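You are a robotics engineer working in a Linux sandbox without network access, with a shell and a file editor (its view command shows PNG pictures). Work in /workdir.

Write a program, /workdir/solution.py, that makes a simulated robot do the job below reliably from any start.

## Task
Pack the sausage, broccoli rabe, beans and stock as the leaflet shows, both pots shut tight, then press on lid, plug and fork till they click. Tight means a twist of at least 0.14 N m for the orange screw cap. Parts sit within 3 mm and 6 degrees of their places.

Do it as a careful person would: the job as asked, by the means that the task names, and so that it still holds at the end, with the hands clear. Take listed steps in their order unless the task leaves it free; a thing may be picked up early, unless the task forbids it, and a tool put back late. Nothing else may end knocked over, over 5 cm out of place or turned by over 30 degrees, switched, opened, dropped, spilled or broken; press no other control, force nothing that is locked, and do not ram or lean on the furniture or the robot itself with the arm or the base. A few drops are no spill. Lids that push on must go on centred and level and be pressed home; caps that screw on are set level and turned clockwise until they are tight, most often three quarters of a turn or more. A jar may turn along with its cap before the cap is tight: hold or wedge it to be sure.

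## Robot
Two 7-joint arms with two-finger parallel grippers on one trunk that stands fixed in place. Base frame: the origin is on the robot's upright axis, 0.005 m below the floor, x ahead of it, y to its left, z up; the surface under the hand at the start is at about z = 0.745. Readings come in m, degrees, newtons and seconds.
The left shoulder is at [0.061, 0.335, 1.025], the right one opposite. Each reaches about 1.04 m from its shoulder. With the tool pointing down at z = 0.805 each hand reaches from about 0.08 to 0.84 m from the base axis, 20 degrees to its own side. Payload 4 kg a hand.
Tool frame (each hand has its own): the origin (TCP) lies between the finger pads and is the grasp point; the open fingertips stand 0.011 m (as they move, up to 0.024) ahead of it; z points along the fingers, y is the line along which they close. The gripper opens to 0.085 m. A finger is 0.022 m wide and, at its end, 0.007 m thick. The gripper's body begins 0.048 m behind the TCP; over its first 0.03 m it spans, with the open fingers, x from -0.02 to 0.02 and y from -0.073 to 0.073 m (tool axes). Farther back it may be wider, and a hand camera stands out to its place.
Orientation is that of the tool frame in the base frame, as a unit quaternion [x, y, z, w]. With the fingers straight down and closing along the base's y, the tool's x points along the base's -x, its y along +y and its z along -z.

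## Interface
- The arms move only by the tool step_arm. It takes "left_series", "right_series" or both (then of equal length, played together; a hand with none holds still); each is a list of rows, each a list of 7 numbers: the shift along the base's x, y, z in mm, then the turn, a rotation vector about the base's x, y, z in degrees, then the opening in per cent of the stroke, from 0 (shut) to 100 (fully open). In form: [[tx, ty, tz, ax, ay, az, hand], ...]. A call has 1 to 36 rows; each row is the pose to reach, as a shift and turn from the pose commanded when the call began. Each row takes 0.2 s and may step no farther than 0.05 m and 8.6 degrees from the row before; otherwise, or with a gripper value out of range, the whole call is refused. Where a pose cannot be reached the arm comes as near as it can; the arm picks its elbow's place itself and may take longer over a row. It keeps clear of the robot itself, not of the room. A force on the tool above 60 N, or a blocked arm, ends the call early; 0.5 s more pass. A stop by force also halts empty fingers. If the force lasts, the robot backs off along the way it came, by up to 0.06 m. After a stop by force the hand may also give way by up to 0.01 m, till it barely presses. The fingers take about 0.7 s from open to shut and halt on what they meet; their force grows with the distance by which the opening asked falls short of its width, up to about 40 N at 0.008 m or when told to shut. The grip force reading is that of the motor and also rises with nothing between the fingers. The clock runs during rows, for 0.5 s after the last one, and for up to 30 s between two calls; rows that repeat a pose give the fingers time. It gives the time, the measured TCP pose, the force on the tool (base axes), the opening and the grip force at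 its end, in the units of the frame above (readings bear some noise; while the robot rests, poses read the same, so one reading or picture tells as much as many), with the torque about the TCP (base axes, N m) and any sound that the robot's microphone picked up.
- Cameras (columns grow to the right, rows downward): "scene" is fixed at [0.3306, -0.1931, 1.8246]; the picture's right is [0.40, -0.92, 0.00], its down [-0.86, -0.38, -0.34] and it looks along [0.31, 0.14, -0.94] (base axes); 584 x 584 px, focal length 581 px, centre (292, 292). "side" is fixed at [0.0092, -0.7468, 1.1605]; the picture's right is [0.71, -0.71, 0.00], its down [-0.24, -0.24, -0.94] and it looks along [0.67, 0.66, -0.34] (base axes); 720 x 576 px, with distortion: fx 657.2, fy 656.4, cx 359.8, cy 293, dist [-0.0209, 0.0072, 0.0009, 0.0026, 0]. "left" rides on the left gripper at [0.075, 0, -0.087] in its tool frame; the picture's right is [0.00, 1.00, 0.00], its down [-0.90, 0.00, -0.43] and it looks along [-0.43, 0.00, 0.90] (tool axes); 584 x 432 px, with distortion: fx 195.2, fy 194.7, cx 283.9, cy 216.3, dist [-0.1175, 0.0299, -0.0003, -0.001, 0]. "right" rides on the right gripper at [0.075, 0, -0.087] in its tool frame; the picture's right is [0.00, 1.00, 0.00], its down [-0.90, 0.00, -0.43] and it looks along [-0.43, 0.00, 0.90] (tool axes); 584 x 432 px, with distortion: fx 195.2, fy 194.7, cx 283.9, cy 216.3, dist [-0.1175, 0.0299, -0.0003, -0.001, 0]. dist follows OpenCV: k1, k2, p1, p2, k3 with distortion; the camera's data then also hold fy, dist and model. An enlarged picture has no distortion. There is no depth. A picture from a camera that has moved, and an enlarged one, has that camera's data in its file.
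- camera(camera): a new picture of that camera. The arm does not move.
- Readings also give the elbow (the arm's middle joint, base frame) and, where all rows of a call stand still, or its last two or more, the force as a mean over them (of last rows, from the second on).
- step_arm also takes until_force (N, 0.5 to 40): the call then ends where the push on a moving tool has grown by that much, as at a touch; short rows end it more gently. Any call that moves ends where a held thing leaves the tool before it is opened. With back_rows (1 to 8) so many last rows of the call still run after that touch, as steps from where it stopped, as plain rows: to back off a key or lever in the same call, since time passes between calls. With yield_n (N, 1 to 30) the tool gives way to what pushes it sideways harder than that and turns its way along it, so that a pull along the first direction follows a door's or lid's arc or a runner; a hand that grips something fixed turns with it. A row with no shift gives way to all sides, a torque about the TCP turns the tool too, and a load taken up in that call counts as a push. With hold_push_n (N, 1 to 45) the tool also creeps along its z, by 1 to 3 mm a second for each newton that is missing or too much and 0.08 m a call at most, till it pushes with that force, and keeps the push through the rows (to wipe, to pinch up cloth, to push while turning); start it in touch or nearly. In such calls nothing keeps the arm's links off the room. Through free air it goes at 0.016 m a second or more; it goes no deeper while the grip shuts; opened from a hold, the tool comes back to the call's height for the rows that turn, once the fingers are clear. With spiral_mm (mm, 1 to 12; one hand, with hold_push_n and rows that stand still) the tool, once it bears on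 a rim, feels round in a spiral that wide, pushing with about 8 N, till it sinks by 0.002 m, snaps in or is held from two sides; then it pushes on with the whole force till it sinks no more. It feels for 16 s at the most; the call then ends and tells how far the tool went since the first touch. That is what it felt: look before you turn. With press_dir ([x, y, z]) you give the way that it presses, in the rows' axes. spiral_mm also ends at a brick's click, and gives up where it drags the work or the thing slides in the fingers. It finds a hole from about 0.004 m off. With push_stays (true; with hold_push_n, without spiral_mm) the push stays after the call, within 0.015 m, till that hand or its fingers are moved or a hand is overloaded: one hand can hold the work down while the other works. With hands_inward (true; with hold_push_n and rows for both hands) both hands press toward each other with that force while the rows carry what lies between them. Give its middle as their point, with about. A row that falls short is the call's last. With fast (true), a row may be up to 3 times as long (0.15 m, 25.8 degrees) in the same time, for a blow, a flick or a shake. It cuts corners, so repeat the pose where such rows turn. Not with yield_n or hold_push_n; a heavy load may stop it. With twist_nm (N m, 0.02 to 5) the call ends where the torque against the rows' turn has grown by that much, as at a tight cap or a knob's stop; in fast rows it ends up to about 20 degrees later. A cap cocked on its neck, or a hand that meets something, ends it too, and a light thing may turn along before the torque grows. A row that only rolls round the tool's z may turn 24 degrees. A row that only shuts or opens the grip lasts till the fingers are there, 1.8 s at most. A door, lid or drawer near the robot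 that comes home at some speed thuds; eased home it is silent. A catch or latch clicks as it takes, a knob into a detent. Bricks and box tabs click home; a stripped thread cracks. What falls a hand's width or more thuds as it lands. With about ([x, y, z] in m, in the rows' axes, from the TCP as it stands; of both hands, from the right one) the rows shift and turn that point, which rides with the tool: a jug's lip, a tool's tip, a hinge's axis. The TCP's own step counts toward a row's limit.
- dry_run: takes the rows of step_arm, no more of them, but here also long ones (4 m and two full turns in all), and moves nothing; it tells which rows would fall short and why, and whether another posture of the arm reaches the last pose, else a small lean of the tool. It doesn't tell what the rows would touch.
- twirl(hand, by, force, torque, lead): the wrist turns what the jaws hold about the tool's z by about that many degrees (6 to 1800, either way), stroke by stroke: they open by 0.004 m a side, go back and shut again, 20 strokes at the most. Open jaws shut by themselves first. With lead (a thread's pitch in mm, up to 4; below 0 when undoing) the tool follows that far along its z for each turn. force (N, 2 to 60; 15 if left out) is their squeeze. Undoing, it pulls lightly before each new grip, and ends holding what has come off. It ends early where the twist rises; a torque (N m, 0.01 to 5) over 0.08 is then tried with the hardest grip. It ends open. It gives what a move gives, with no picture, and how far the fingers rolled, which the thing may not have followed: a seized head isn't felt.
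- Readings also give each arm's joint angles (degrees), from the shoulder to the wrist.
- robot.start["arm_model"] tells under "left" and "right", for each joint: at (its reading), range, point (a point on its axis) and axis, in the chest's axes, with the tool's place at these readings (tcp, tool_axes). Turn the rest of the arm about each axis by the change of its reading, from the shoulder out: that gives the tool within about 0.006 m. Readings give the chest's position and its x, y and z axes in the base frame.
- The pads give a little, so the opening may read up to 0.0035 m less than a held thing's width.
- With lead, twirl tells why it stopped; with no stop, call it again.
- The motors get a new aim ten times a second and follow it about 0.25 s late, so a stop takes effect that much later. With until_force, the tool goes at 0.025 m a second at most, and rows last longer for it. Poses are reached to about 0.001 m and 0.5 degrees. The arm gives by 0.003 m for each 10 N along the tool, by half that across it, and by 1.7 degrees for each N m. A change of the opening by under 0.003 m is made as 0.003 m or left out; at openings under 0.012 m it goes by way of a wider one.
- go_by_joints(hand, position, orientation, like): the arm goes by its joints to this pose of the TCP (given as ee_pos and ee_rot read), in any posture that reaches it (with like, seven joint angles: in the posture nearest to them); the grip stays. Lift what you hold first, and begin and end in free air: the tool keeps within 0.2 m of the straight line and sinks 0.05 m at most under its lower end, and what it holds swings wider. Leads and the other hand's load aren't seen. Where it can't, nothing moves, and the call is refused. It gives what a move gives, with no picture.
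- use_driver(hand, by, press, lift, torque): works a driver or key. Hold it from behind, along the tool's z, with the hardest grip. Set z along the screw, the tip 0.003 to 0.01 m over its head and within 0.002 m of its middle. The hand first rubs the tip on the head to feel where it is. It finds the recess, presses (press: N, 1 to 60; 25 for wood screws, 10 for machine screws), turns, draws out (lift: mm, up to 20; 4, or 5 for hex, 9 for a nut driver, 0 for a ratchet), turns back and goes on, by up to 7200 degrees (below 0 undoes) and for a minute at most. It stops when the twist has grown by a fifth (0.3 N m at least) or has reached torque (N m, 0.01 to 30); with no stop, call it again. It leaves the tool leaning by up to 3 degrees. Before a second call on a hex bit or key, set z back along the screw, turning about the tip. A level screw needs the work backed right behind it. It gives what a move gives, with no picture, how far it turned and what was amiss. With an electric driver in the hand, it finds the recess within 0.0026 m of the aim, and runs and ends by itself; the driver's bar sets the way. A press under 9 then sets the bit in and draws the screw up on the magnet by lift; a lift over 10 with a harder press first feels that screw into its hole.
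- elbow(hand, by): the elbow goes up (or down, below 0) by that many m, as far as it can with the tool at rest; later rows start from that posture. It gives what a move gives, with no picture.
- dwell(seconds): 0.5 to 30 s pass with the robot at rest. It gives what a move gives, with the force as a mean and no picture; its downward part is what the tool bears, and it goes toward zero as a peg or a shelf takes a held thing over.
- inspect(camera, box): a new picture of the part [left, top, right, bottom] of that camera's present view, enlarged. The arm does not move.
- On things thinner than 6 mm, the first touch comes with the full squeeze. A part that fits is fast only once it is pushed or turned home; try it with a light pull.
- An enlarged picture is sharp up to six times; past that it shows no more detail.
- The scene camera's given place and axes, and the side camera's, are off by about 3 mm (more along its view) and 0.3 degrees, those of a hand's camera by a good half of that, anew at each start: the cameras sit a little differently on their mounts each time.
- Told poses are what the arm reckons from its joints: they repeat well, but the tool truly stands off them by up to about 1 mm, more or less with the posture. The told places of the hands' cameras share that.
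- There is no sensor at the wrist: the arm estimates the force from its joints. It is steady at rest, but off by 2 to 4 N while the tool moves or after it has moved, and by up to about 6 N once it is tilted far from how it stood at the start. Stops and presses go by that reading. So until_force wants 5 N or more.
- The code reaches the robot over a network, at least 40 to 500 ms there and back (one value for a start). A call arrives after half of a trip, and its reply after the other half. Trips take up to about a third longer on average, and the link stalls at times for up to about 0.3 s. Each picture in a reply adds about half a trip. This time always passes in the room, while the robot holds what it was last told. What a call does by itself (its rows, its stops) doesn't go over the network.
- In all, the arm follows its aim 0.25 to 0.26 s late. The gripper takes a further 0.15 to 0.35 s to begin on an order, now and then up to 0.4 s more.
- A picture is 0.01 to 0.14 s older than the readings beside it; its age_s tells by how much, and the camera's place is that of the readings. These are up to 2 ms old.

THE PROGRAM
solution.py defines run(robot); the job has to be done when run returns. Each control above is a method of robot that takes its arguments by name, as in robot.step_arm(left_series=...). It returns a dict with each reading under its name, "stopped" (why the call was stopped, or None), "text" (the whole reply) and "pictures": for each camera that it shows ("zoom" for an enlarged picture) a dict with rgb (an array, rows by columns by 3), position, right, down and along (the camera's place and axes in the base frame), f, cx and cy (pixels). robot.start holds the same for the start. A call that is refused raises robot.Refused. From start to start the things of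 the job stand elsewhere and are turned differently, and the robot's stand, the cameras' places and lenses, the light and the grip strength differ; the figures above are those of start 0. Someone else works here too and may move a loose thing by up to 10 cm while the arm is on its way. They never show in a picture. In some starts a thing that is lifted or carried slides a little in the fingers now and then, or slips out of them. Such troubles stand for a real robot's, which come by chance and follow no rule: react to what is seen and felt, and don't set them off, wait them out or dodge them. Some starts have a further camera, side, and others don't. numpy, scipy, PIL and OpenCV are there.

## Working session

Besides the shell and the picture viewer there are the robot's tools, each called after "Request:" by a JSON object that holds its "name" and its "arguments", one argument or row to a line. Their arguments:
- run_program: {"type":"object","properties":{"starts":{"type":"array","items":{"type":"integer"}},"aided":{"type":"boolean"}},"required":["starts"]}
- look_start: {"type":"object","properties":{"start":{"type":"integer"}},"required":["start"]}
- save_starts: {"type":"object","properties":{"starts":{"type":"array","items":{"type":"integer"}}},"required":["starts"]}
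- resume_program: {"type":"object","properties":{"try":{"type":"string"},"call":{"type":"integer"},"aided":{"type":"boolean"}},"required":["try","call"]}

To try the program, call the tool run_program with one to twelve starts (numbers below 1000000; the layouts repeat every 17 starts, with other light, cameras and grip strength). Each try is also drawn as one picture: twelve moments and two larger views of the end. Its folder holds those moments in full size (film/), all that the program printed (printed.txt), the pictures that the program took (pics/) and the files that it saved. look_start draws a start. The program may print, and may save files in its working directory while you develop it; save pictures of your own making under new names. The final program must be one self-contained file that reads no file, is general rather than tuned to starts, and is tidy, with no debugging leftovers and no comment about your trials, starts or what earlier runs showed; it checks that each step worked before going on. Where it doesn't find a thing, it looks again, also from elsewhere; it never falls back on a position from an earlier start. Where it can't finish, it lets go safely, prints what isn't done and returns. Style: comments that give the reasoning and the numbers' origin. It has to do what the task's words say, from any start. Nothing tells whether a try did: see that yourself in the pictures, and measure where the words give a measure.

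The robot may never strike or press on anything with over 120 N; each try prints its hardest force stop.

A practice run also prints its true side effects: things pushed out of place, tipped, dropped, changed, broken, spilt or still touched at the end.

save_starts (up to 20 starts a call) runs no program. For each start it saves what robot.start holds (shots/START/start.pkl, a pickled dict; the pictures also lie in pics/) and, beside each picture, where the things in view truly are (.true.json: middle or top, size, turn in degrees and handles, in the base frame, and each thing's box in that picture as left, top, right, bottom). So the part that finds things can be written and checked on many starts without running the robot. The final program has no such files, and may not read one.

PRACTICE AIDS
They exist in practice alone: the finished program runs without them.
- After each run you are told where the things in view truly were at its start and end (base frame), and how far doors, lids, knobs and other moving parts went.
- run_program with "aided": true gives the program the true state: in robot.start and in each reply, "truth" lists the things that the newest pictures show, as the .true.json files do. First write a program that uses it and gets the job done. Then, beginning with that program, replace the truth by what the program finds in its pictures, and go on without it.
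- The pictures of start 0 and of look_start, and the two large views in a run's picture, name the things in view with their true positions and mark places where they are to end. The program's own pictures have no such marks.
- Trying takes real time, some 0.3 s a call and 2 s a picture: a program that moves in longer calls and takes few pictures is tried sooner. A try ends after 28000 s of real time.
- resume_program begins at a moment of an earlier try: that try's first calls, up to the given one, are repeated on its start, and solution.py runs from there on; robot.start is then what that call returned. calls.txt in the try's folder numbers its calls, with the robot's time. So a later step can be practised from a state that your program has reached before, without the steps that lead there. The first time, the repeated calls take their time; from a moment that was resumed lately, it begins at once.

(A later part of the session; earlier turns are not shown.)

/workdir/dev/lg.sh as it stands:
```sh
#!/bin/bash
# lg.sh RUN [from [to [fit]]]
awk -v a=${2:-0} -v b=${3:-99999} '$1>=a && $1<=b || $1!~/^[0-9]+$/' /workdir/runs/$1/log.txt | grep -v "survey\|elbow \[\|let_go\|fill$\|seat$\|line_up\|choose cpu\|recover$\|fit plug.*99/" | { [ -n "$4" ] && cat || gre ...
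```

Request:
{"name": "run_program", "arguments": {
  "starts": [327,328,329,330,331,332,333,334,335,336,337,338],
  "aided": true
}}

```text
start 327: the program ran to its end; ended at 959 s after 558 calls; force stops 0; side effects: none; picture: runs/040_start327/film.png
truly, at the start (base frame, m): supper box middle [0.741, 0.306, 0.771], turned 104.0 degrees; divider middle [0.503, 0.309, 0.771], turned 9.0 degrees; divider middle [0.543, 0.315, 0.771], turned 9.0 degrees; browned sausage middle [0.667, 0.076, 0.767], turned 162.0 degrees; broccoli rabe bundle middle [0.943, -0.013, 0.757], turned 117.0 degrees; browned sausage middle [0.54, 0.003, 0.755], turned 79.0 degrees; broccoli rabe bundle middle [0.877, -0.041, 0.769], turned 26.0 degrees; browned sausage middle [0.775, 0.163, 0.755], turned -161.0 degrees; broccoli rabe bundle middle [0.629, -0.017, 0.757], turned -84.0 degrees; white bean pot middle [0.62, 0.174, 0.761], turned 39.0 degrees; chicken stock pot middle [0.574, -0.132, 0.765], turned -92.0 degrees; green pot lid middle [0.65, -0.106, 0.75], turned 108.0 degrees; orange screw cap middle [0.539, 0.176, 0.75], turned 45.0 degrees; box lid middle [0.621, 0.592, 0.76], turned 105.0 degrees; vent plug middle [0.396, 0.573, 0.753], turned 136.0 degrees; travel fork middle [0.443, 0.505, 0.749], turned 15.0 degrees
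truly, at the end (base frame, m): supper box middle [0.708, 0.332, 0.771], turned 104.0 degrees; divider middle [0.712, 0.317, 0.77], turned 104.0 degrees; divider middle [0.696, 0.383, 0.77], turned 104.0 degrees; browned sausage middle [0.725, 0.263, 0.759], turned 104.0 degrees; broccoli rabe bundle middle [0.756, 0.363, 0.761], turned 133.0 degrees; browned sausage middle [0.673, 0.251, 0.759], turned 104.0 degrees; broccoli rabe bundle middle [0.704, 0.35, 0.761], turned 44.0 degrees; browned sausage middle [0.777, 0.277, 0.759], turned 104.0 degrees; broccoli rabe bundle middle [0.652, 0.336, 0.761], turned -84.0 degrees; white bean pot middle [0.647, 0.408, 0.765], turned 5.0 degrees; chicken stock pot middle [0.727, 0.429, 0.769], turned -174.0 degrees; green pot lid middle [0.647, 0.408, 0.78], turned 91.0 degrees; orange screw cap middle [0.727, 0.429, 0.788], turned -156.0 degrees; box lid middle [0.708, 0.332, 0.808], turned 104.0 degrees; vent plug middle [0.681, 0.253, 0.81], turned 104.0 degrees; travel fork middle [0.756, 0.354, 0.809], turned 104.0 degrees
Not done: a orange cap may not be tight

start 328: the program ran to its end; ended at 894 s after 490 calls; force stops 0; side effects: none; picture: runs/040_start328/film.png
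truly, at the start (base frame, m): supper box middle [0.711, 0.108, 0.771], turned -82.0 degrees; divider middle [0.536, 0.086, 0.771], turned -6.0 degrees; divider middle [0.576, 0.081, 0.771], turned -6.0 degrees; browned sausage middle [0.744, -0.259, 0.767], turned 141.0 degrees; broccoli rabe bundle middle [0.493, -0.12, 0.757], turned 143.0 degrees; browned sausage middle [0.913, -0.228, 0.761], turned 154.0 degrees; broccoli rabe bundle middle [0.566, -0.333, 0.757], turned -104.0 degrees; browned sausage middle [0.759, -0.121, 0.767], turned 111.0 degrees; broccoli rabe bundle middle [0.612, -0.173, 0.757], turned 100.0 degrees; white bean pot middle [0.455, 0.134, 0.761], turned -96.0 degrees; chicken stock pot middle [0.545, -0.256, 0.765], turned -2.0 degrees; green pot lid middle [0.608, -0.102, 0.75], turned -180.0 degrees; orange screw cap middle [0.645, -0.245, 0.75], turned 106.0 degrees; box lid middle [0.639, 0.397, 0.76], turned 180.0 degrees; vent plug middle [0.409, 0.387, 0.752], turned 59.0 degrees; travel fork middle [0.466, 0.352, 0.749], turned -87.0 degrees
truly, at the end (base frame, m): supper box middle [0.712, 0.109, 0.771], turned -82.0 degrees; divider middle [0.719, 0.057, 0.77], turned 98.0 degrees; divider middle [0.709, 0.124, 0.77], turned 98.0 degrees; browned sausage middle [0.649, 0.171, 0.759], turned -82.0 degrees; broccoli rabe bundle middle [0.661, 0.083, 0.761], turned 150.0 degrees; browned sausage middle [0.755, 0.185, 0.759], turned 98.0 degrees; broccoli rabe bundle middle [0.713, 0.09, 0.761], turned -36.0 degrees; browned sausage middle [0.703, 0.179, 0.759], turned 98.0 degrees; broccoli rabe bundle middle [0.769, 0.099, 0.761], turned 112.0 degrees; white bean pot middle [0.764, 0.027, 0.765], turned -116.0 degrees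; chicken stock pot middle [0.683, 0.014, 0.769], turned -43.0 degrees; green pot lid middle [0.764, 0.027, 0.78], turned 169.0 degrees; orange screw cap middle [0.683, 0.014, 0.788], turned -108.0 degrees; box lid middle [0.712, 0.109, 0.808], turned -82.0 degrees; vent plug middle [0.746, 0.185, 0.809], turned 39.0 degrees; travel fork middle [0.662, 0.092, 0.809], turned -82.0 degrees

start 329: the program ran to its end; ended at 799 s after 459 calls; force stops 0; side effects: none; picture: runs/040_start329/film.png
truly, at the start (base frame, m): supper box middle [0.573, 0.218, 0.763], turned -70.0 degrees; divider middle [0.37, 0.197, 0.763], turned 15.0 degrees; divider middle [0.408, 0.207, 0.763], turned 15.0 degrees; browned sausage middle [0.518, -0.197, 0.748], turned 125.0 degrees; broccoli rabe bundle middle [0.488, -0.121, 0.749], turned 151.0 degrees; browned sausage middle [0.58, -0.108, 0.76], turned -118.0 degrees; broccoli rabe bundle middle [0.388, -0.079, 0.749], turned 11.0 degrees; browned sausage middle [0.766, -0.066, 0.748], turned -103.0 degrees; broccoli rabe bundle middle [0.615, -0.195, 0.761], turned 19.0 degrees; white bean pot middle [0.448, 0.076, 0.753], turned 174.0 degrees; chicken stock pot middle [0.386, 0.003, 0.757], turned -76.0 degrees; green pot lid middle [0.375, -0.161, 0.743], turned 60.0 degrees; orange screw cap middle [0.476, -0.22, 0.743], turned -78.0 degrees; box lid middle [0.45, 0.481, 0.752], turned 18.0 degrees; vent plug middle [0.286, 0.243, 0.745], turned 115.0 degrees; travel fork middle [0.272, 0.409, 0.742], turned 105.0 degrees
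truly, at the end (base frame, m): supper box middle [0.574, 0.215, 0.763], turned -70.0 degrees; divider middle [0.593, 0.165, 0.762], turned 110.0 degrees; divider middle [0.569, 0.229, 0.762], turned 110.0 degrees; browned sausage middle [0.601, 0.299, 0.752], turned 110.0 degrees; broccoli rabe bundle middle [0.529, 0.18, 0.753], turned 170.0 degrees; browned sausage middle [0.55, 0.281, 0.752], turned -70.0 degrees; broccoli rabe bundle middle [0.581, 0.198, 0.753], turned 30.0 degrees; browned sausage middle [0.5, 0.263, 0.752], turned -70.0 degrees; broccoli rabe bundle middle [0.632, 0.216, 0.753], turned 41.0 degrees; white bean pot middle [0.642, 0.145, 0.757], turned 165.0 degrees; chicken stock pot middle [0.565, 0.117, 0.761], turned -144.0 degrees; green pot lid middle [0.642, 0.145, 0.773], turned 78.0 degrees; orange screw cap middle [0.565, 0.117, 0.78], turned 141.0 degrees; box lid middle [0.574, 0.215, 0.801], turned -70.0 degrees; vent plug middle [0.592, 0.296, 0.802], turned 120.0 degrees; travel fork middle [0.528, 0.188, 0.802], turned -70.0 degrees

start 330: the program ran to its end; ended at 1042 s after 576 calls; force stops 0; side effects: none; picture: runs/040_start330/film.png
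truly, at the start (base frame, m): supper box middle [0.664, 0.083, 0.768], turned -96.0 degrees; divider middle [0.471, 0.076, 0.768], turned 9.0 degrees; divider middle [0.511, 0.082, 0.768], turned 9.0 degrees; browned sausage middle [0.552, -0.162, 0.765], turned 79.0 degrees; broccoli rabe bundle middle [0.657, -0.23, 0.766], turned 72.0 degrees; browned sausage middle [0.64, -0.13, 0.765], turned -163.0 degrees; broccoli rabe bundle middle [0.367, -0.281, 0.754], turned 30.0 degrees; browned sausage middle [0.723, -0.223, 0.765], turned 82.0 degrees; broccoli rabe bundle middle [0.789, -0.261, 0.754], turned 177.0 degrees; white bean pot middle [0.472, -0.07, 0.758], turned 2.0 degrees; chicken stock pot middle [0.391, -0.157, 0.762], turned -109.0 degrees; green pot lid middle [0.472, -0.162, 0.748], turned -96.0 degrees; orange screw cap middle [0.393, -0.324, 0.748], turned -138.0 degrees; box lid middle [0.658, 0.323, 0.757], turned -6.0 degrees; vent plug middle [0.404, 0.013, 0.75], turned 159.0 degrees; travel fork middle [0.566, 0.466, 0.747], turned 1.0 degrees
truly, at the end (base frame, m): supper box middle [0.663, 0.082, 0.768], turned -96.0 degrees; divider middle [0.657, 0.029, 0.767], turned 84.0 degrees; divider middle [0.665, 0.097, 0.767], turned 84.0 degrees; browned sausage middle [0.67, 0.151, 0.757], turned 84.0 degrees; broccoli rabe bundle middle [0.608, 0.07, 0.758], turned 95.0 degrees; browned sausage middle [0.616, 0.158, 0.757], turned -97.0 degrees; broccoli rabe bundle middle [0.661, 0.062, 0.758], turned 39.0 degrees; browned sausage middle [0.725, 0.146, 0.757], turned 84.0 degrees; broccoli rabe bundle middle [0.715, 0.058, 0.758], turned -143.0 degrees; white bean pot middle [0.693, -0.011, 0.762], turned 26.0 degrees; chicken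 stock pot middle [0.612, -0.003, 0.766], turned 177.0 degrees; green pot lid middle [0.693, -0.011, 0.778], turned -75.0 degrees; orange screw cap middle [0.612, -0.003, 0.785], turned 130.0 degrees; box lid middle [0.663, 0.082, 0.805], turned -96.0 degrees; vent plug middle [0.715, 0.146, 0.807], turned 178.0 degrees; travel fork middle [0.61, 0.077, 0.807], turned -96.0 degrees

start 331: the program ran to its end; ended at 753 s after 464 calls; force stops 0; side effects: none; picture: runs/040_start331/film.png
truly, at the start (base frame, m): supper box middle [0.6, -0.017, 0.769], turned -94.0 degrees; divider middle [0.416, 0.028, 0.769], turned 3.0 degrees; divider middle [0.456, 0.03, 0.769], turned 3.0 degrees; browned sausage middle [0.672, -0.262, 0.765], turned -96.0 degrees; broccoli rabe bundle middle [0.468, -0.26, 0.755], turned -99.0 degrees; browned sausage middle [0.598, -0.25, 0.765], turned -73.0 degrees; broccoli rabe bundle middle [0.753, -0.361, 0.755], turned -121.0 degrees; browned sausage middle [0.352, -0.261, 0.753], turned 70.0 degrees; broccoli rabe bundle middle [0.652, -0.356, 0.767], turned 22.0 degrees; white bean pot middle [0.434, -0.135, 0.759], turned -34.0 degrees; chicken stock pot middle [0.349, 0.041, 0.763], turned 7.0 degrees; green pot lid middle [0.439, -0.37, 0.748], turned -132.0 degrees; orange screw cap middle [0.349, -0.387, 0.748], turned 47.0 degrees; box lid middle [0.638, 0.294, 0.758], turned 8.0 degrees; vent plug middle [0.492, 0.142, 0.75], turned 5.0 degrees; travel fork middle [0.422, 0.275, 0.747], turned -94.0 degrees
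truly, at the end (base frame, m): supper box middle [0.601, -0.018, 0.769], turned -94.0 degrees; divider middle [0.603, -0.003, 0.768], turned 86.0 degrees; divider middle [0.599, -0.07, 0.768], turned -94.0 degrees; browned sausage middle [0.661, 0.05, 0.757], turned -94.0 degrees; broccoli rabe bundle middle [0.547, -0.032, 0.759], turned -69.0 degrees; browned sausage middle [0.552, 0.057, 0.757], turned 86.0 degrees; broccoli rabe bundle middle [0.655, -0.04, 0.759], turned -79.0 degrees; browned sausage middle [0.607, 0.053, 0.757], turned 86.0 degrees; broccoli rabe bundle middle [0.601, -0.036, 0.759], turned 61.0 degrees; white bean pot middle [0.636, -0.109, 0.763], turned -5.0 degrees; chicken stock pot middle [0.553, -0.104, 0.767], turned -73.0 degrees; green pot lid middle [0.636, -0.109, 0.778], turned -73.0 degrees; orange screw cap middle [0.553, -0.104, 0.786], turned -26.0 degrees; box lid middle [0.601, -0.018, 0.806], turned -94.0 degrees; vent plug middle [0.651, 0.049, 0.807], turned 16.0 degrees; travel fork middle [0.549, -0.024, 0.807], turned -94.0 degrees

start 332: the program ran to its end; ended at 1137 s after 622 calls; force stops 0; side effects: none; picture: runs/040_start332/film.png
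truly, at the start (base frame, m): supper box middle [0.579, 0.136, 0.766], turned -85.0 degrees; divider middle [0.36, 0.184, 0.766], turned 1.0 degrees; divider middle [0.4, 0.184, 0.766], turned 1.0 degrees; browned sausage middle [0.499, -0.127, 0.763], turned -117.0 degrees; broccoli rabe bundle middle [0.371, -0.101, 0.752], turned 158.0 degrees; browned sausage middle [0.599, -0.264, 0.758], turned -91.0 degrees; broccoli rabe bundle middle [0.412, -0.258, 0.752], turned 111.0 degrees; browned sausage middle [0.746, -0.191, 0.751], turned 59.0 degrees; broccoli rabe bundle middle [0.677, -0.054, 0.764], turned -66.0 degrees; white bean pot middle [0.421, 0.041, 0.756], turned 4.0 degrees; chicken stock pot middle [0.323, 0.022, 0.76], turned -16.0 degrees; green pot lid middle [0.396, -0.144, 0.746], turned 146.0 degrees; orange screw cap middle [0.354, -0.048, 0.746], turned 139.0 degrees; box lid middle [0.542, 0.4, 0.755], turned 8.0 degrees; vent plug middle [0.313, 0.152, 0.748], turned 24.0 degrees; travel fork middle [0.338, 0.416, 0.745], turned -76.0 degrees
truly, at the end (base frame, m): supper box middle [0.58, 0.135, 0.766], turned -85.0 degrees; divider middle [0.586, 0.082, 0.765], turned 95.0 degrees; divider middle [0.58, 0.15, 0.765], turned 96.0 degrees; browned sausage middle [0.574, 0.204, 0.755], turned -84.0 degrees; broccoli rabe bundle middle [0.582, 0.116, 0.756], turned 178.0 degrees; browned sausage middle [0.521, 0.2, 0.755], turned -85.0 degrees; broccoli rabe bundle middle [0.529, 0.111, 0.756], turned 147.0 degrees; browned sausage middle [0.629, 0.211, 0.755], turned 95.0 degrees; broccoli rabe bundle middle [0.637, 0.121, 0.756], turned -82.0 degrees; white bean pot middle [0.629, 0.05, 0.76], turned -1.0 degrees; chicken stock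 pot middle [0.547, 0.041, 0.764], turned -113.0 degrees; green pot lid middle [0.629, 0.05, 0.776], turned 151.0 degrees; orange screw cap middle [0.547, 0.041, 0.783], turned -50.0 degrees; box lid middle [0.58, 0.135, 0.803], turned -84.0 degrees; vent plug middle [0.618, 0.209, 0.805], turned 46.0 degrees; travel fork middle [0.53, 0.12, 0.805], turned -84.0 degrees

start 333: the program ran to its end; ended at 643 s after 357 calls; force stops 0; side effects: none; picture: runs/040_start333/film.png
truly, at the start (base frame, m): supper box middle [0.772, 0.005, 0.771], turned 86.0 degrees; divider middle [0.568, 0.111, 0.771], turned -23.0 degrees; divider middle [0.604, 0.096, 0.771], turned -23.0 degrees; browned sausage middle [0.477, -0.151, 0.756], turned -122.0 degrees; broccoli rabe bundle middle [0.618, -0.28, 0.769], turned 156.0 degrees; browned sausage middle [0.695, -0.229, 0.768], turned -105.0 degrees; broccoli rabe bundle middle [0.727, -0.331, 0.769], turned 43.0 degrees; browned sausage middle [0.788, -0.247, 0.768], turned 71.0 degrees; broccoli rabe bundle middle [0.746, -0.403, 0.762], turned 69.0 degrees; white bean pot middle [0.577, -0.063, 0.761], turned -153.0 degrees; chicken stock pot middle [0.458, -0.258, 0.765], turned 64.0 degrees; green pot lid middle [0.5, -0.018, 0.751], turned 68.0 degrees; orange screw cap middle [0.549, -0.233, 0.751], turned -102.0 degrees; box lid middle [0.87, 0.272, 0.76], turned -14.0 degrees; vent plug middle [0.495, 0.07, 0.753], turned -127.0 degrees; travel fork middle [0.663, 0.333, 0.75], turned 147.0 degrees
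truly, at the end (base frame, m): supper box middle [0.674, 0.064, 0.771], turned 100.0 degrees; divider middle [0.526, 0.091, 0.771], turned 9.0 degrees; divider middle [0.614, 0.09, 0.768], turned -179.0 degrees; browned sausage middle [0.477, -0.151, 0.756], turned -122.0 degrees; broccoli rabe bundle middle [0.618, -0.28, 0.769], turned 156.0 degrees; browned sausage middle [0.695, -0.229, 0.768], turned -105.0 degrees; broccoli rabe bundle middle [0.727, -0.331, 0.769], turned 43.0 degrees; browned sausage middle [0.788, -0.247, 0.768], turned 71.0 degrees; broccoli rabe bundle middle [0.746, -0.403, 0.762], turned 69.0 degrees; white bean pot middle [0.577, -0.063, 0.761], turned -153.0 degrees; chicken stock pot middle [0.458, -0.258, 0.765], turned 64.0 degrees; green pot lid middle [0.5, -0.018, 0.751], turned 68.0 degrees; orange screw cap middle [0.549, -0.233, 0.751], turned -102.0 degrees; box lid middle [0.87, 0.272, 0.76], turned -14.0 degrees; vent plug middle [0.495, 0.07, 0.753], turned -127.0 degrees; travel fork middle [0.663, 0.333, 0.75], turned 147.0 degrees
Not done (the divider is stuck): divider, divider, sausage, sausage, sausage, broccoli rabe, broccoli rabe, broccoli rabe, bean pot, stock pot, green lid, orange cap, box lid, plug, fork

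start 334: the program ran to its end; ended at 1070 s after 580 calls; force stops 0; side effects: none; picture: runs/040_start334/film.png
truly, at the start (base frame, m): supper box middle [0.677, 0.146, 0.765], turned -80.0 degrees; divider middle [0.479, 0.139, 0.765], turned -9.0 degrees; divider middle [0.518, 0.133, 0.765], turned -9.0 degrees; browned sausage middle [0.698, -0.083, 0.762], turned -96.0 degrees; broccoli rabe bundle middle [0.593, -0.247, 0.751], turned -152.0 degrees; browned sausage middle [0.556, -0.097, 0.75], turned -148.0 degrees; broccoli rabe bundle middle [0.677, -0.18, 0.763], turned -66.0 degrees; browned sausage middle [0.878, -0.149, 0.75], turned 74.0 degrees; broccoli rabe bundle middle [0.505, -0.256, 0.751], turned 100.0 degrees; white bean pot middle [0.512, -0.03, 0.755], turned 20.0 degrees; chicken stock pot middle [0.461, -0.121, 0.759], turned 124.0 degrees; green pot lid middle [0.547, -0.158, 0.745], turned -82.0 degrees; orange screw cap middle [0.554, -0.236, 0.745], turned -81.0 degrees; box lid middle [0.616, 0.438, 0.754], turned -70.0 degrees; vent plug middle [0.424, 0.078, 0.747], turned -34.0 degrees; travel fork middle [0.411, 0.437, 0.744], turned -84.0 degrees
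truly, at the end (base frame, m): supper box middle [0.676, 0.146, 0.765], turned -80.0 degrees; divider middle [0.685, 0.094, 0.764], turned 100.0 degrees; divider middle [0.673, 0.161, 0.764], turned 100.0 degrees; browned sausage middle [0.61, 0.205, 0.754], turned -80.0 degrees; broccoli rabe bundle middle [0.626, 0.118, 0.755], turned -82.0 degrees; browned sausage middle [0.663, 0.214, 0.754], turned 101.0 degrees; broccoli rabe bundle middle [0.733, 0.137, 0.755], turned -91.0 degrees; browned sausage middle [0.717, 0.223, 0.754], turned 101.0 degrees; broccoli rabe bundle middle [0.679, 0.126, 0.755], turned 67.0 degrees; white bean pot middle [0.73, 0.066, 0.759], turned 15.0 degrees; chicken stock pot middle [0.65, 0.05, 0.763], turned 45.0 degrees; green pot lid middle [0.73, 0.066, 0.775], turned -85.0 degrees; orange screw cap middle [0.65, 0.05, 0.782], turned -178.0 degrees; box lid middle [0.676, 0.146, 0.802], turned -80.0 degrees; vent plug middle [0.707, 0.223, 0.804], turned -12.0 degrees; travel fork middle [0.626, 0.127, 0.804], turned -80.0 degrees

start 335: the program ran to its end; ended at 1217 s after 627 calls; force stops 0; side effects: none; picture: runs/040_start335/film.png
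truly, at the start (base frame, m): supper box middle [0.614, 0.155, 0.769], turned -79.0 degrees; divider middle [0.419, 0.167, 0.769], turned 1.0 degrees; divider middle [0.459, 0.167, 0.769], turned 1.0 degrees; browned sausage middle [0.405, -0.19, 0.754], turned -85.0 degrees; broccoli rabe bundle middle [0.465, -0.255, 0.755], turned -178.0 degrees; browned sausage middle [0.732, -0.039, 0.754], turned -83.0 degrees; broccoli rabe bundle middle [0.652, -0.224, 0.767], turned 25.0 degrees; browned sausage middle [0.578, -0.017, 0.754], turned -167.0 degrees; broccoli rabe bundle middle [0.797, -0.185, 0.755], turned -125.0 degrees; white bean pot middle [0.465, -0.042, 0.759], turned 155.0 degrees; chicken stock pot middle [0.369, 0.03, 0.763], turned 81.0 degrees; green pot lid middle [0.446, -0.167, 0.749], turned -72.0 degrees; orange screw cap middle [0.385, -0.087, 0.749], turned 21.0 degrees; box lid middle [0.552, 0.441, 0.758], turned -2.0 degrees; vent plug middle [0.347, 0.214, 0.751], turned 151.0 degrees; travel fork middle [0.358, 0.445, 0.748], turned -80.0 degrees
truly, at the end (base frame, m): supper box middle [0.617, 0.156, 0.769], turned -79.0 degrees; divider middle [0.627, 0.104, 0.768], turned 101.0 degrees; divider middle [0.614, 0.17, 0.768], turned 101.0 degrees; browned sausage middle [0.604, 0.224, 0.758], turned -79.0 degrees; broccoli rabe bundle middle [0.62, 0.137, 0.759], turned -158.0 degrees; browned sausage middle [0.659, 0.234, 0.758], turned -79.0 degrees; broccoli rabe bundle middle [0.569, 0.128, 0.759], turned 69.0 degrees; browned sausage middle [0.551, 0.214, 0.758], turned 102.0 degrees; broccoli rabe bundle middle [0.674, 0.148, 0.759], turned -95.0 degrees; white bean pot middle [0.673, 0.076, 0.763], turned 157.0 degrees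; chicken stock pot middle [0.591, 0.061, 0.767], turned 10.0 degrees; green pot lid middle [0.673, 0.076, 0.779], turned -75.0 degrees; orange screw cap middle [0.591, 0.061, 0.786], turned -136.0 degrees; box lid middle [0.617, 0.156, 0.807], turned -79.0 degrees; vent plug middle [0.648, 0.233, 0.809], turned 161.0 degrees; travel fork middle [0.568, 0.137, 0.809], turned -79.0 degrees

start 336: the program ran to its end; ended at 989 s after 570 calls; force stops 0; side effects: none; picture: runs/040_start336/film.png
truly, at the start (base frame, m): supper box middle [0.725, 0.134, 0.761], turned -79.0 degrees; divider middle [0.538, 0.122, 0.761], turned 13.0 degrees; divider middle [0.577, 0.131, 0.761], turned 13.0 degrees; browned sausage middle [0.643, -0.294, 0.752], turned 29.0 degrees; broccoli rabe bundle middle [0.547, -0.314, 0.747], turned -139.0 degrees; browned sausage middle [0.807, -0.281, 0.752], turned 113.0 degrees; broccoli rabe bundle middle [0.81, -0.192, 0.759], turned 102.0 degrees; browned sausage middle [0.622, -0.093, 0.755], turned -142.0 degrees; broccoli rabe bundle middle [0.898, -0.124, 0.747], turned -57.0 degrees; white bean pot middle [0.502, -0.012, 0.751], turned 51.0 degrees; chicken stock pot middle [0.525, -0.101, 0.755], turned 72.0 degrees; green pot lid middle [0.553, -0.196, 0.74], turned -161.0 degrees; orange screw cap middle [0.584, -0.005, 0.74], turned 14.0 degrees; box lid middle [0.637, 0.356, 0.75], turned 11.0 degrees; vent plug middle [0.454, 0.418, 0.743], turned 30.0 degrees; travel fork middle [0.553, 0.499, 0.739], turned -157.0 degrees
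truly, at the end (base frame, m): supper box middle [0.726, 0.133, 0.761], turned -79.0 degrees; divider middle [0.737, 0.081, 0.76], turned 101.0 degrees; divider middle [0.723, 0.147, 0.76], turned 101.0 degrees; browned sausage middle [0.66, 0.191, 0.749], turned 101.0 degrees; broccoli rabe bundle middle [0.73, 0.115, 0.751], turned -157.0 degrees; browned sausage middle [0.766, 0.211, 0.749], turned 101.0 degrees; broccoli rabe bundle middle [0.783, 0.126, 0.751], turned 156.0 degrees; browned sausage middle [0.713, 0.201, 0.749], turned 101.0 degrees; broccoli rabe bundle middle [0.677, 0.103, 0.751], turned -29.0 degrees; white bean pot middle [0.783, 0.053, 0.755], turned 44.0 degrees; chicken stock pot middle [0.701, 0.037, 0.759], turned -7.0 degrees; green pot lid middle [0.783, 0.053, 0.77], turned -172.0 degrees; orange screw cap middle [0.701, 0.037, 0.778], turned -174.0 degrees; box lid middle [0.726, 0.133, 0.798], turned -79.0 degrees; vent plug middle [0.757, 0.21, 0.8], turned 13.0 degrees; travel fork middle [0.677, 0.113, 0.799], turned -79.0 degrees

start 337: the program ran to its end; ended at 794 s after 482 calls; force stops 0; side effects: none; picture: runs/040_start337/film.png
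truly, at the start (base frame, m): supper box middle [0.741, -0.133, 0.767], turned -115.0 degrees; divider middle [0.563, -0.035, 0.767], turned -13.0 degrees; divider middle [0.602, -0.044, 0.767], turned -13.0 degrees; browned sausage middle [0.784, -0.409, 0.759], turned -14.0 degrees; broccoli rabe bundle middle [0.517, -0.426, 0.753], turned -146.0 degrees; browned sausage middle [0.515, -0.332, 0.751], turned 124.0 degrees; broccoli rabe bundle middle [0.413, -0.46, 0.753], turned 112.0 degrees; browned sausage middle [0.669, -0.49, 0.763], turned 18.0 degrees; broccoli rabe bundle middle [0.792, -0.539, 0.753], turned -44.0 degrees; white bean pot middle [0.544, -0.208, 0.757], turned -17.0 degrees; chicken stock pot middle [0.489, -0.137, 0.761], turned 166.0 degrees; green pot lid middle [0.496, -0.379, 0.746], turned -103.0 degrees; orange screw cap middle [0.413, -0.414, 0.746], turned -57.0 degrees; box lid middle [0.783, 0.149, 0.756], turned -10.0 degrees; vent plug middle [0.516, -0.014, 0.749], turned -17.0 degrees; travel fork middle [0.626, 0.277, 0.745], turned -118.0 degrees
truly, at the end (base frame, m): supper box middle [0.741, -0.133, 0.767], turned -115.0 degrees; divider middle [0.748, -0.12, 0.766], turned -115.0 degrees; divider middle [0.719, -0.181, 0.766], turned -115.0 degrees; browned sausage middle [0.821, -0.094, 0.755], turned 65.0 degrees; broccoli rabe bundle middle [0.684, -0.127, 0.757], turned -84.0 degrees; browned sausage middle [0.771, -0.07, 0.755], turned -115.0 degrees; broccoli rabe bundle middle [0.733, -0.151, 0.757], turned -167.0 degrees; browned sausage middle [0.722, -0.047, 0.755], turned 64.0 degrees; broccoli rabe bundle middle [0.782, -0.173, 0.757], turned -12.0 degrees; white bean pot middle [0.74, -0.231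, 0.761], turned -1.0 degrees; chicken stock pot middle [0.664, -0.196, 0.765], turned 52.0 degrees; green pot lid middle [0.74, -0.231, 0.776], turned -66.0 degrees; orange screw cap middle [0.664, -0.196, 0.784], turned -171.0 degrees; box lid middle [0.741, -0.133, 0.804], turned -115.0 degrees; vent plug middle [0.812, -0.089, 0.806], turned -29.0 degrees; travel fork middle [0.69, -0.12, 0.806], turned -116.0 degrees

start 338: the program ran to its end; ended at 934 s after 545 calls; force stops 0; side effects: none; picture: runs/040_start338/film.png
truly, at the start (base frame, m): supper box middle [0.65, 0.124, 0.768], turned 81.0 degrees; divider middle [0.435, 0.115, 0.768], turned 22.0 degrees; divider middle [0.472, 0.129, 0.768], turned 22.0 degrees; browned sausage middle [0.508, -0.137, 0.753], turned -89.0 degrees; broccoli rabe bundle middle [0.409, -0.225, 0.754], turned 80.0 degrees; browned sausage middle [0.614, -0.141, 0.765], turned 125.0 degrees; broccoli rabe bundle middle [0.772, -0.262, 0.754], turned 98.0 degrees; browned sausage middle [0.717, -0.094, 0.765], turned -175.0 degrees; broccoli rabe bundle middle [0.727, -0.158, 0.766], turned -149.0 degrees; white bean pot middle [0.463, -0.047, 0.758], turned -80.0 degrees; chicken stock pot middle [0.492, -0.265, 0.762], turned 44.0 degrees; green pot lid middle [0.458, -0.152, 0.748], turned -81.0 degrees; orange screw cap middle [0.39, -0.076, 0.748], turned 78.0 degrees; box lid middle [0.63, 0.429, 0.757], turned -176.0 degrees; vent plug middle [0.467, 0.327, 0.75], turned -173.0 degrees; travel fork middle [0.456, 0.463, 0.747], turned -88.0 degrees
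truly, at the end (base frame, m): supper box middle [0.65, 0.124, 0.768], turned 81.0 degrees; divider middle [0.648, 0.109, 0.767], turned 81.0 degrees; divider middle [0.658, 0.177, 0.767], turned 81.0 degrees; browned sausage middle [0.693, 0.047, 0.757], turned -99.0 degrees; broccoli rabe bundle middle [0.6, 0.15, 0.758], turned 86.0 degrees; browned sausage middle [0.64, 0.055, 0.757], turned -99.0 degrees; broccoli rabe bundle middle [0.706, 0.134, 0.758], turned 140.0 degrees; browned sausage middle [0.587, 0.063, 0.757], turned -98.0 degrees; broccoli rabe bundle middle [0.653, 0.142, 0.758], turned -114.0 degrees; white bean pot middle [0.623, 0.218, 0.762], turned -100.0 degrees; chicken stock pot middle [0.705, 0.206, 0.766], turned -42.0 degrees; green pot lid middle [0.623, 0.218, 0.778], turned -109.0 degrees; orange screw cap middle [0.705, 0.206, 0.785], turned -113.0 degrees; box lid middle [0.65, 0.124, 0.805], turned 81.0 degrees; vent plug middle [0.595, 0.061, 0.807], turned 163.0 degrees; travel fork middle [0.703, 0.126, 0.807], turned 82.0 degrees
```

```bash
cd /workdir/dev; export OMP_NUM_THREADS=1; python sum.py 040 2>&1 | cut -c1-520; python lids.py 040 | cut -c1-200 | tail -14
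```

```text
327 (L4) div/l3=0.0. SLIDE... E:bro(z-0 e2 t0/0) E:bro(z0 e1 t0/0). bro/r15 >. bro/r20 > bro/l3 ? E:bro(z-0 e0 t0/0).... (723 left the) (734 left the) (744 left the) gre/l4=0.7.... NOTDONE [959 JUDGE 16]
328 (L5) div/l3=0.1... sau/r26 >........... [894 JUDGE 16]
329 (L6) div/l1=0.1.... E:bro(z1 e2 t0/0)........ p p*.. [799 JUDGE 16]
330 (L7) div/l2=0.0 div/l2 [154 SLIP 19] k E:DIV(z29 e1 t84/85) DIV/r7 HAND [212 SLIP 12] k E:DIV(z41 e2 t94/92) DIV/l8 HAND=0.1... E:bro(z11 e1 t0/0) bro/r2=0.6 bro/l3 ? E:bro(z0 e1 t0/0)..... (811 left the).... [1042 JUDGE 16]
331 (L8) div/r1=0.0.... E:bro(z12 e2 t0/0)...... (556 left the).... [753 JUDGE 16 sausa[-1.8, 1.4, -0.5] y0 t0]
332 (L9) div/l2=0.0....... sto/l0 ? [502 stock pot lost]+ k SWEEP k E:sto(z-1 e1 t0/0)... (884 left the) (897 left the).. p p*.. [1136 JUDGE 16 sausa[-1.0, 2.1, 0.5] y0 t0]
333 (L10) div/l6 [203 div nogo] > div/l4 ? E:div(z24 e7 t19/4) div/l4 [353 div nogo] > E:div(z3 e2 t1/0) div/l3 [406 div lost] E:DIV(z23 e1 t129/55) DRAG E:DIV(z21 e1 t127/55) DRAG E:DIV(z23 e1 t125/55) DRAG E:DIV(z24 e3 t130/55) DRAG E:DIV(z22 e1 t125/55) DRAG E:DIV(z24 e2 t129/55) DRAG E:DIV(z23 e1 t129/55) NOTDONE [642 JUDGE 16 div div]
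334 (L11) div/l2=0.0.. sau/r14 [247 SLIP 5] k E:sau(z12 e0 t0/0). sau/r25=0.6. bro/r10 [444 SLIP 14] k E:bro(z8 e1 t25/37). bro/r10 >. E:bea(z0 e1 t0/0)... (830 left the) T (851 left the).... [1070 JUDGE 16]
335 (L12) div/l2=0.0 div/l2 [170 SLIP 24] k E:div(z31 e1 t20/20).... E:bro(z12 e2 t0/0) bro/r2 [416 SLIP 8] k E:bro(z-1 e1 t0/0). bro/r2=0.6 bro/r11 > [583 SLIP 8] k E:bro(z-0 e1 t0/0) bro/r11 >. sto/l0 [721 stock pot has been moved] E:sto(z-1 e0 t0/0). bea/l2 [806 SLIP 5] k E:bea(z-0 e1 t0/0)...... [1217 JUDGE 16 sausa[1.3, 1.9, 0.5] y0 t0]
336 (L13) div/l3=0.0.. sau/r13 >. sau/r20 >. E:bro(z12 e1 t0/0).. bro/r15 >...... p p*.. [989 JUDGE 16]
337 (L14) div/r3=0.0........... box/l28 >. p p*.. [794 JUDGE 16]
338 (L15) div/l1=0.0.... E:bro(z12 e1 t0/0) bro/l2 ? E:bro(z-1 e1 t0/0). bro/r5 [415 bro lost] E:bro(z12 e1 t0/0). bro/r12 >..... (770 left the)... [934 JUDGE 16]
040_327 | 0.9 * food 0 box 0;  040_328 | 1.0 * food 1 box 0;  040_329 | 4.1 0.7 * food 1 box 1;  040_330 | 5.9 0.8 * food 1 box 1;  040_331 | 0.9 * food 1 box 1;  040_332 | 1.2 * food 0 box 0;  040_33
```

```bash
cd /workdir/dev; export OMP_NUM_THREADS=1; ./lg.sh 040_start333 90 650 | cut -c1-190 | head -70; grep -n -A32 'tighten (' ../runs/040_start327/log.txt | grep -v ' fit ' | cut -c1-170
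```

```text
 122 lower -> True [0 -0.5 0.2 0 0.2 0] F [-1.8 -0.5 1.0] gap 32.4
 125 lower -> True [-0.2 -0.4 -0.2 0 0.2 0] F [-1.4 -0.1 1.3] gap 32.4
 128 pick -> gap 4.0 F 31.7 cost 5.72 [-23.0 591.8 801.1 10.0 0 89.9] drop 0
 136 lower -> False [0.1 0.6 54.7 -0.2 -0.2 0.1] F [-1.1 -0.7 0.1] gap 4.0
 140 lower -> False [0.1 -0.4 50.8 0.1 0.4 0] F [-1.3 -0.2 1.7] gap 4.0
 145 lower -> False [1.1 -0.1 45.2 0 0 0.2] F [-2.3 -0.2 0] gap 4.0
 149 lower -> False [-0.6 -0.2 40.6 0.1 -0.2 -0.3] F [-1.2 -0.5 -1.5] gap 4.0
 154 lower -> False [-0.4 0 36.2 0 -0.1 -0.2] F [-1.1 0.4 0.8] gap 4.0
 158 lower -> False [-0.2 0.3 32.8 0 0.1 0.4] F [-0.5 -0.4 -0.3] gap 4.0
 161 lower -> False [0.4 -0.3 30.7 0 -0.1 -0.2] F [-2.3 0.8 0] gap 4.0
 165 lower -> False [-0.5 0 25.4 -0.2 0.5 -0.1] F [-1.3 -1.5 0.7] gap 4.0
 169 lower -> False [-0.3 0.5 25.0 0.3 -0.4 0] F [-1.4 -1.0 1.5] gap 4.0
 173 lower -> False [0.8 -0.4 24.0 -0.1 -0.4 0.5] F [-0.4 0 1.3] gap 4.0
 176 lower -> False [-0.5 0.6 24.3 0.2 0 -0.1] F [-1.3 0 -0.7] gap 4.0
 180 lower -> False [0.9 -0.1 24.4 -0.1 0.4 0] F [-2.4 -1.4 1.0] gap 4.0
 184 lower -> False [-0.5 -0.1 24.8 0 -0.2 -0.1] F [-0.8 1.3 1.9] gap 4.0
 187 lower -> False [0.8 -0.7 24.4 0 -0.3 -0.1] F [-1.3 0 1.3] gap 4.0
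 191 lower -> False [-0.3 -0.4 24.4 0.1 -0.2 -0.1] F [-1.2 -1.2 1.6] gap 4.0
 195 lower -> False [-0.5 0.8 24.6 -0.2 0.2 0] F [-2.2 1.1 2.0] gap 4.0
 198 lower -> False [0.6 0 23.9 0 -0.2 -0.1] F [-1.6 -1.7 2.2] gap 4.0
 202 lower -> False [0.1 0.2 24.4 -0.2 0.2 -0.1] F [-1.8 -1.0 0.6] gap 4.0
 203 PRINT Setback: the divider does not go into its place
 205 set_down
 214 lower -> False [-0.5 -0.1 20.3 0.2 0.3 0.1] F [-2.3 -0.3 0.3] gap 4.0
 225 pick ===== divider left cost 3.74 [-22.6 588.5 819.0 0.1 0.4 89.7] [-18.6 706.0 798.5 0 0 23.7]
 235 pick -> REPLAN
 235 examine divider [605.8 98.5 768.6]
 247 examine -> divider z 23.51 err [3.4 1.0 6.4] yaw -1 tilt 19/4
 247 pick ===== divider left cost 3.73 [-22.0 592.9 815.3 -18.6 -4.5 89.5] [-18.6 706.0 798.5 0 0 23.7]
 264 lower -> True [-0.2 -0.1 0.1 -0.1 0 0] F [-0.3 -0.8 0.6] gap 31.6
 266 lower -> True [-0.4 0.3 0.2 0 0 0] F [-0.8 -0.2 0] gap 31.6
 269 pick -> gap 4.0 F 32.0 cost 3.74 [-22.0 592.9 815.2 -18.6 -4.3 88.9] drop 0
 290 lower -> False [0.1 0.2 36.8 0 -0.1 0.2] F [-0.7 -1.2 1.3] gap 4.0
 294 lower -> False [0.1 -0.1 38.0 0 -0.1 0.1] F [-0.6 -0.1 0.8] gap 4.0
 298 lower -> False [0.3 0.3 38.9 0.1 -0.3 -0.1] F [-0.6 0.4 2.7] gap 4.0
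 301 lower -> False [-0.3 -0.1 38.7 -0.1 0.1 0.1] F [-1.1 -0.5 -0.2] gap 4.0
 305 lower -> False [0.1 -0.2 38.6 -0.1 -0.1 0.1] F [-1.7 -0.9 0.5] gap 4.0
 308 lower -> False [-0.5 -0.4 38.6 0.3 0.4 -0.4] F [-1.6 -0.5 -0.2] gap 4.0
 312 lower -> False [-0.6 0.7 38.9 -0.1 0.2 0.1] F [-1.1 -2.9 0.7] gap 4.0
 316 lower -> False [1.4 -0.2 38.5 -0.3 -0.3 0.1] F [-0.6 -0.9 1.4] gap 4.0
 320 lower -> False [-0.1 -0.4 38.7 0.1 0.1 0.1] F [-1.6 -0.2 -0.1] gap 4.0
 323 lower -> False [-0.4 0.5 38.5 -0.1 0.1 0.1] F [-2.0 -0.6 -0.3] gap 4.0
 327 lower -> False [0.4 -0.4 38.5 0.1 0.2 0.1] F [-1.2 -1.3 0.6] gap 4.0
 331 lower -> False [-0.2 0.4 38.8 0.1 0.2 0.1] F [-2.1 -0.9 -0.5] gap 4.0
 334 lower -> False [-0.2 0 38.9 -0.3 0.1 -0.3] F [-1.1 -1.3 0.3] gap 4.0
 338 lower -> False [-0.2 -0.2 38.8 0.2 -0.4 -0.1] F [-1.4 -0.7 0.2] gap 4.0
 341 lower -> False [-0.1 0.5 38.7 0.1 -0.4 -0.1] F [-2.1 -1.9 0.8] gap 4.0
 345 lower -> False [0.3 -0.6 38.7 0.2 0.1 0.2] F [0 -0.2 0.9] gap 4.0
 348 lower -> False [-0.5 0.3 38.9 -0.2 0.4 -0.2] F [0.2 -1.2 0.3] gap 4.0
 352 lower -> False [0.5 0 38.7 -0.2 -0.2 0.3] F [-0.5 -1.2 -1.0] gap 4.0
 353 PRINT Setback: the divider does not go into its place
 355 set_down
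 360 lower -> False [0.6 0.4 63.4 -0.1 -0.1 0.1] F [-1.6 -0.9 -1.5] gap 4.0
 375 examine divider [539.1 103.1 744.2]
 393 examine -> divider z 2.63 err [0.7 1.2 -1.2] tilt 1/0
 393 pick ===== divider left cost 3.14 [-23.2 594.0 862.0 0 -0.2 -89.6] [-18.1 656.2 798.3 0 0 26.3]
 406 PRINT Setback: the divider is not where it was seen
 416 examine divider [642.3 106.0 744.2]
 432 examine -> DIVIDER z 22.61 err [0.5 1.1 0.4] yaw 5 tilt 129/55
 432 drag
 451 lower -> False [1.3 -0.4 15.9 -0.2 -0.3 0.2] F [-0.2 -1.0 1.4] gap 0
 457 examine DIVIDER [675.6 74.7 766.8]
 465 examine -> DIVIDER z 21.47 err [-0.4 0.9 -0.7] yaw 6 tilt 127/55
 465 drag
 484 lower -> False [-0.4 0 18.0 0.1 0.1 -0.1] F [0.4 0.5 1.9] gap 0
 489 examine DIVIDER [618.0 88.9 765.7]
 496 examine -> DIVIDER z 22.56 err [-0.1 1.3 0.4] yaw 5 tilt 125/55
 496 drag
 517 lower -> False [0.5 0.4 16.7 -0.1 -0.1 0.2] F [0 -1.9 3.4] gap 0
 522 examine DIVIDER [623.8 78.3 766.7]
489:  649 tighten ('chick', [89.0, -44.0, 26.0], -110.0) ('orang', [89.0, -44.0, 48.0], -11.0)
490-  661   lower -> False [-0.1, 0.3, 11.9, -0.1, 0.2, 0.2] F [1.2, -0.1, 2.6] gap 18.5
491-  661   touch -> -0.08 [('chick', [89.0, -44.0, 26.0], -110.0), ('orang', [89.0, -44.0, 48.0], -11.0)]
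492-  677   lower -> False [0.5, -0.3, 11.0, 0.2, -0.0, 0.0] F [1.2, -0.6, 0.5] gap 18.5
493-  677   touch -> -1.0 [('chick', [89.0, -42.0, 26.0], -115.0), ('orang', [89.0, -42.0, 47.0], -158.0)]
494-  693   lower -> False [-0.4, 0.3, 10.7, -0.3, -0.2, -0.1] F [0.9, -0.8, 2.1] gap 18.5
495-  693   touch -> -1.3 [('chick', [90.0, -42.0, 26.0], -115.0), ('orang', [90.0, -42.0, 46.0], 55.0)]
496-  709   lower -> False [0.5, -0.6, 10.9, 0.1, 0.2, 0.2] F [0.7, -0.9, 1.7] gap 18.5
497-  709   touch -> -1.1 [('chick', [88.0, -43.0, 26.0], -126.0), ('orang', [88.0, -43.0, 45.0], -87.0)]
498-  712    #398 step_arm ['stopped in row 2 (left hand): the torque grew by the amount asked']
499-  718   lower -> False [-0.3, -0.8, 12.1, 0.0, 0.2, 0.0] F [0.5, 0.4, 0.0] gap 18.0
500-  718   touch -> 0.1 [('chick', [89.0, -43.0, 26.0], -124.0), ('orang', [89.0, -43.0, 45.0], -92.0)]
501-  723    #405 step_arm ['stopped in row 6 (left hand): the held thing left the tool']
502-  729   lower -> False [-0.2, 0.1, 12.0, 0.1, 0.2, -0.3] F [0.2, 0.1, 1.7] gap 17.6
503-  729   touch -> 0.0 [('chick', [88.0, -44.0, 26.0], -133.0), ('orang', [88.0, -44.0, 45.0], -115.0)]
504-  734    #412 step_arm ['stopped in row 6 (left hand): the held thing left the tool']
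505-  740   lower -> False [-0.0, 0.8, 11.8, 0.1, 0.1, -0.3] F [0.8, -0.8, 0.0] gap 17.6
506-  740   touch -> -0.2 [('chick', [88.0, -44.0, 26.0], -161.0), ('orang', [88.0, -44.0, 45.0], -143.0)]
507-  744    #419 step_arm ['stopped in row 4 (left hand): the held thing left the tool']
508-  751   tighten -> ('chick', [89.0, -44.0, 26.0], -175.0) ('orang', [89.0, -44.0, 45.0], -157.0)
509-  751 choose cpu 54.74
510-  751 fill
511-  751 pick ===== green lid left cost 4.35 [-36.3, 732.0, 767.8, 1.2, -9.9, 6.7] [7.7, 592.9, 797.6, -8.1, -5.9, -53.9]
515-  764   lower -> True [-0.6, 0.2, -1.8, 0.3, -0.2, 0.0] F [1.1, 0.1, 0.1] gap 81.6
518-  766   lower -> True [-0.7, 0.4, -1.3, 0.3, -0.4, 0.1] F [1.4, 0.4, 0.8] gap 81.6
519-  769   pick -> gap 57.2 F 18.0 cost 4.55 [-36.5, 731.8, 768.0, 1.5, -9.9, 8.4] drop 0.0
520-  769 seat
521-  769 line_up
```

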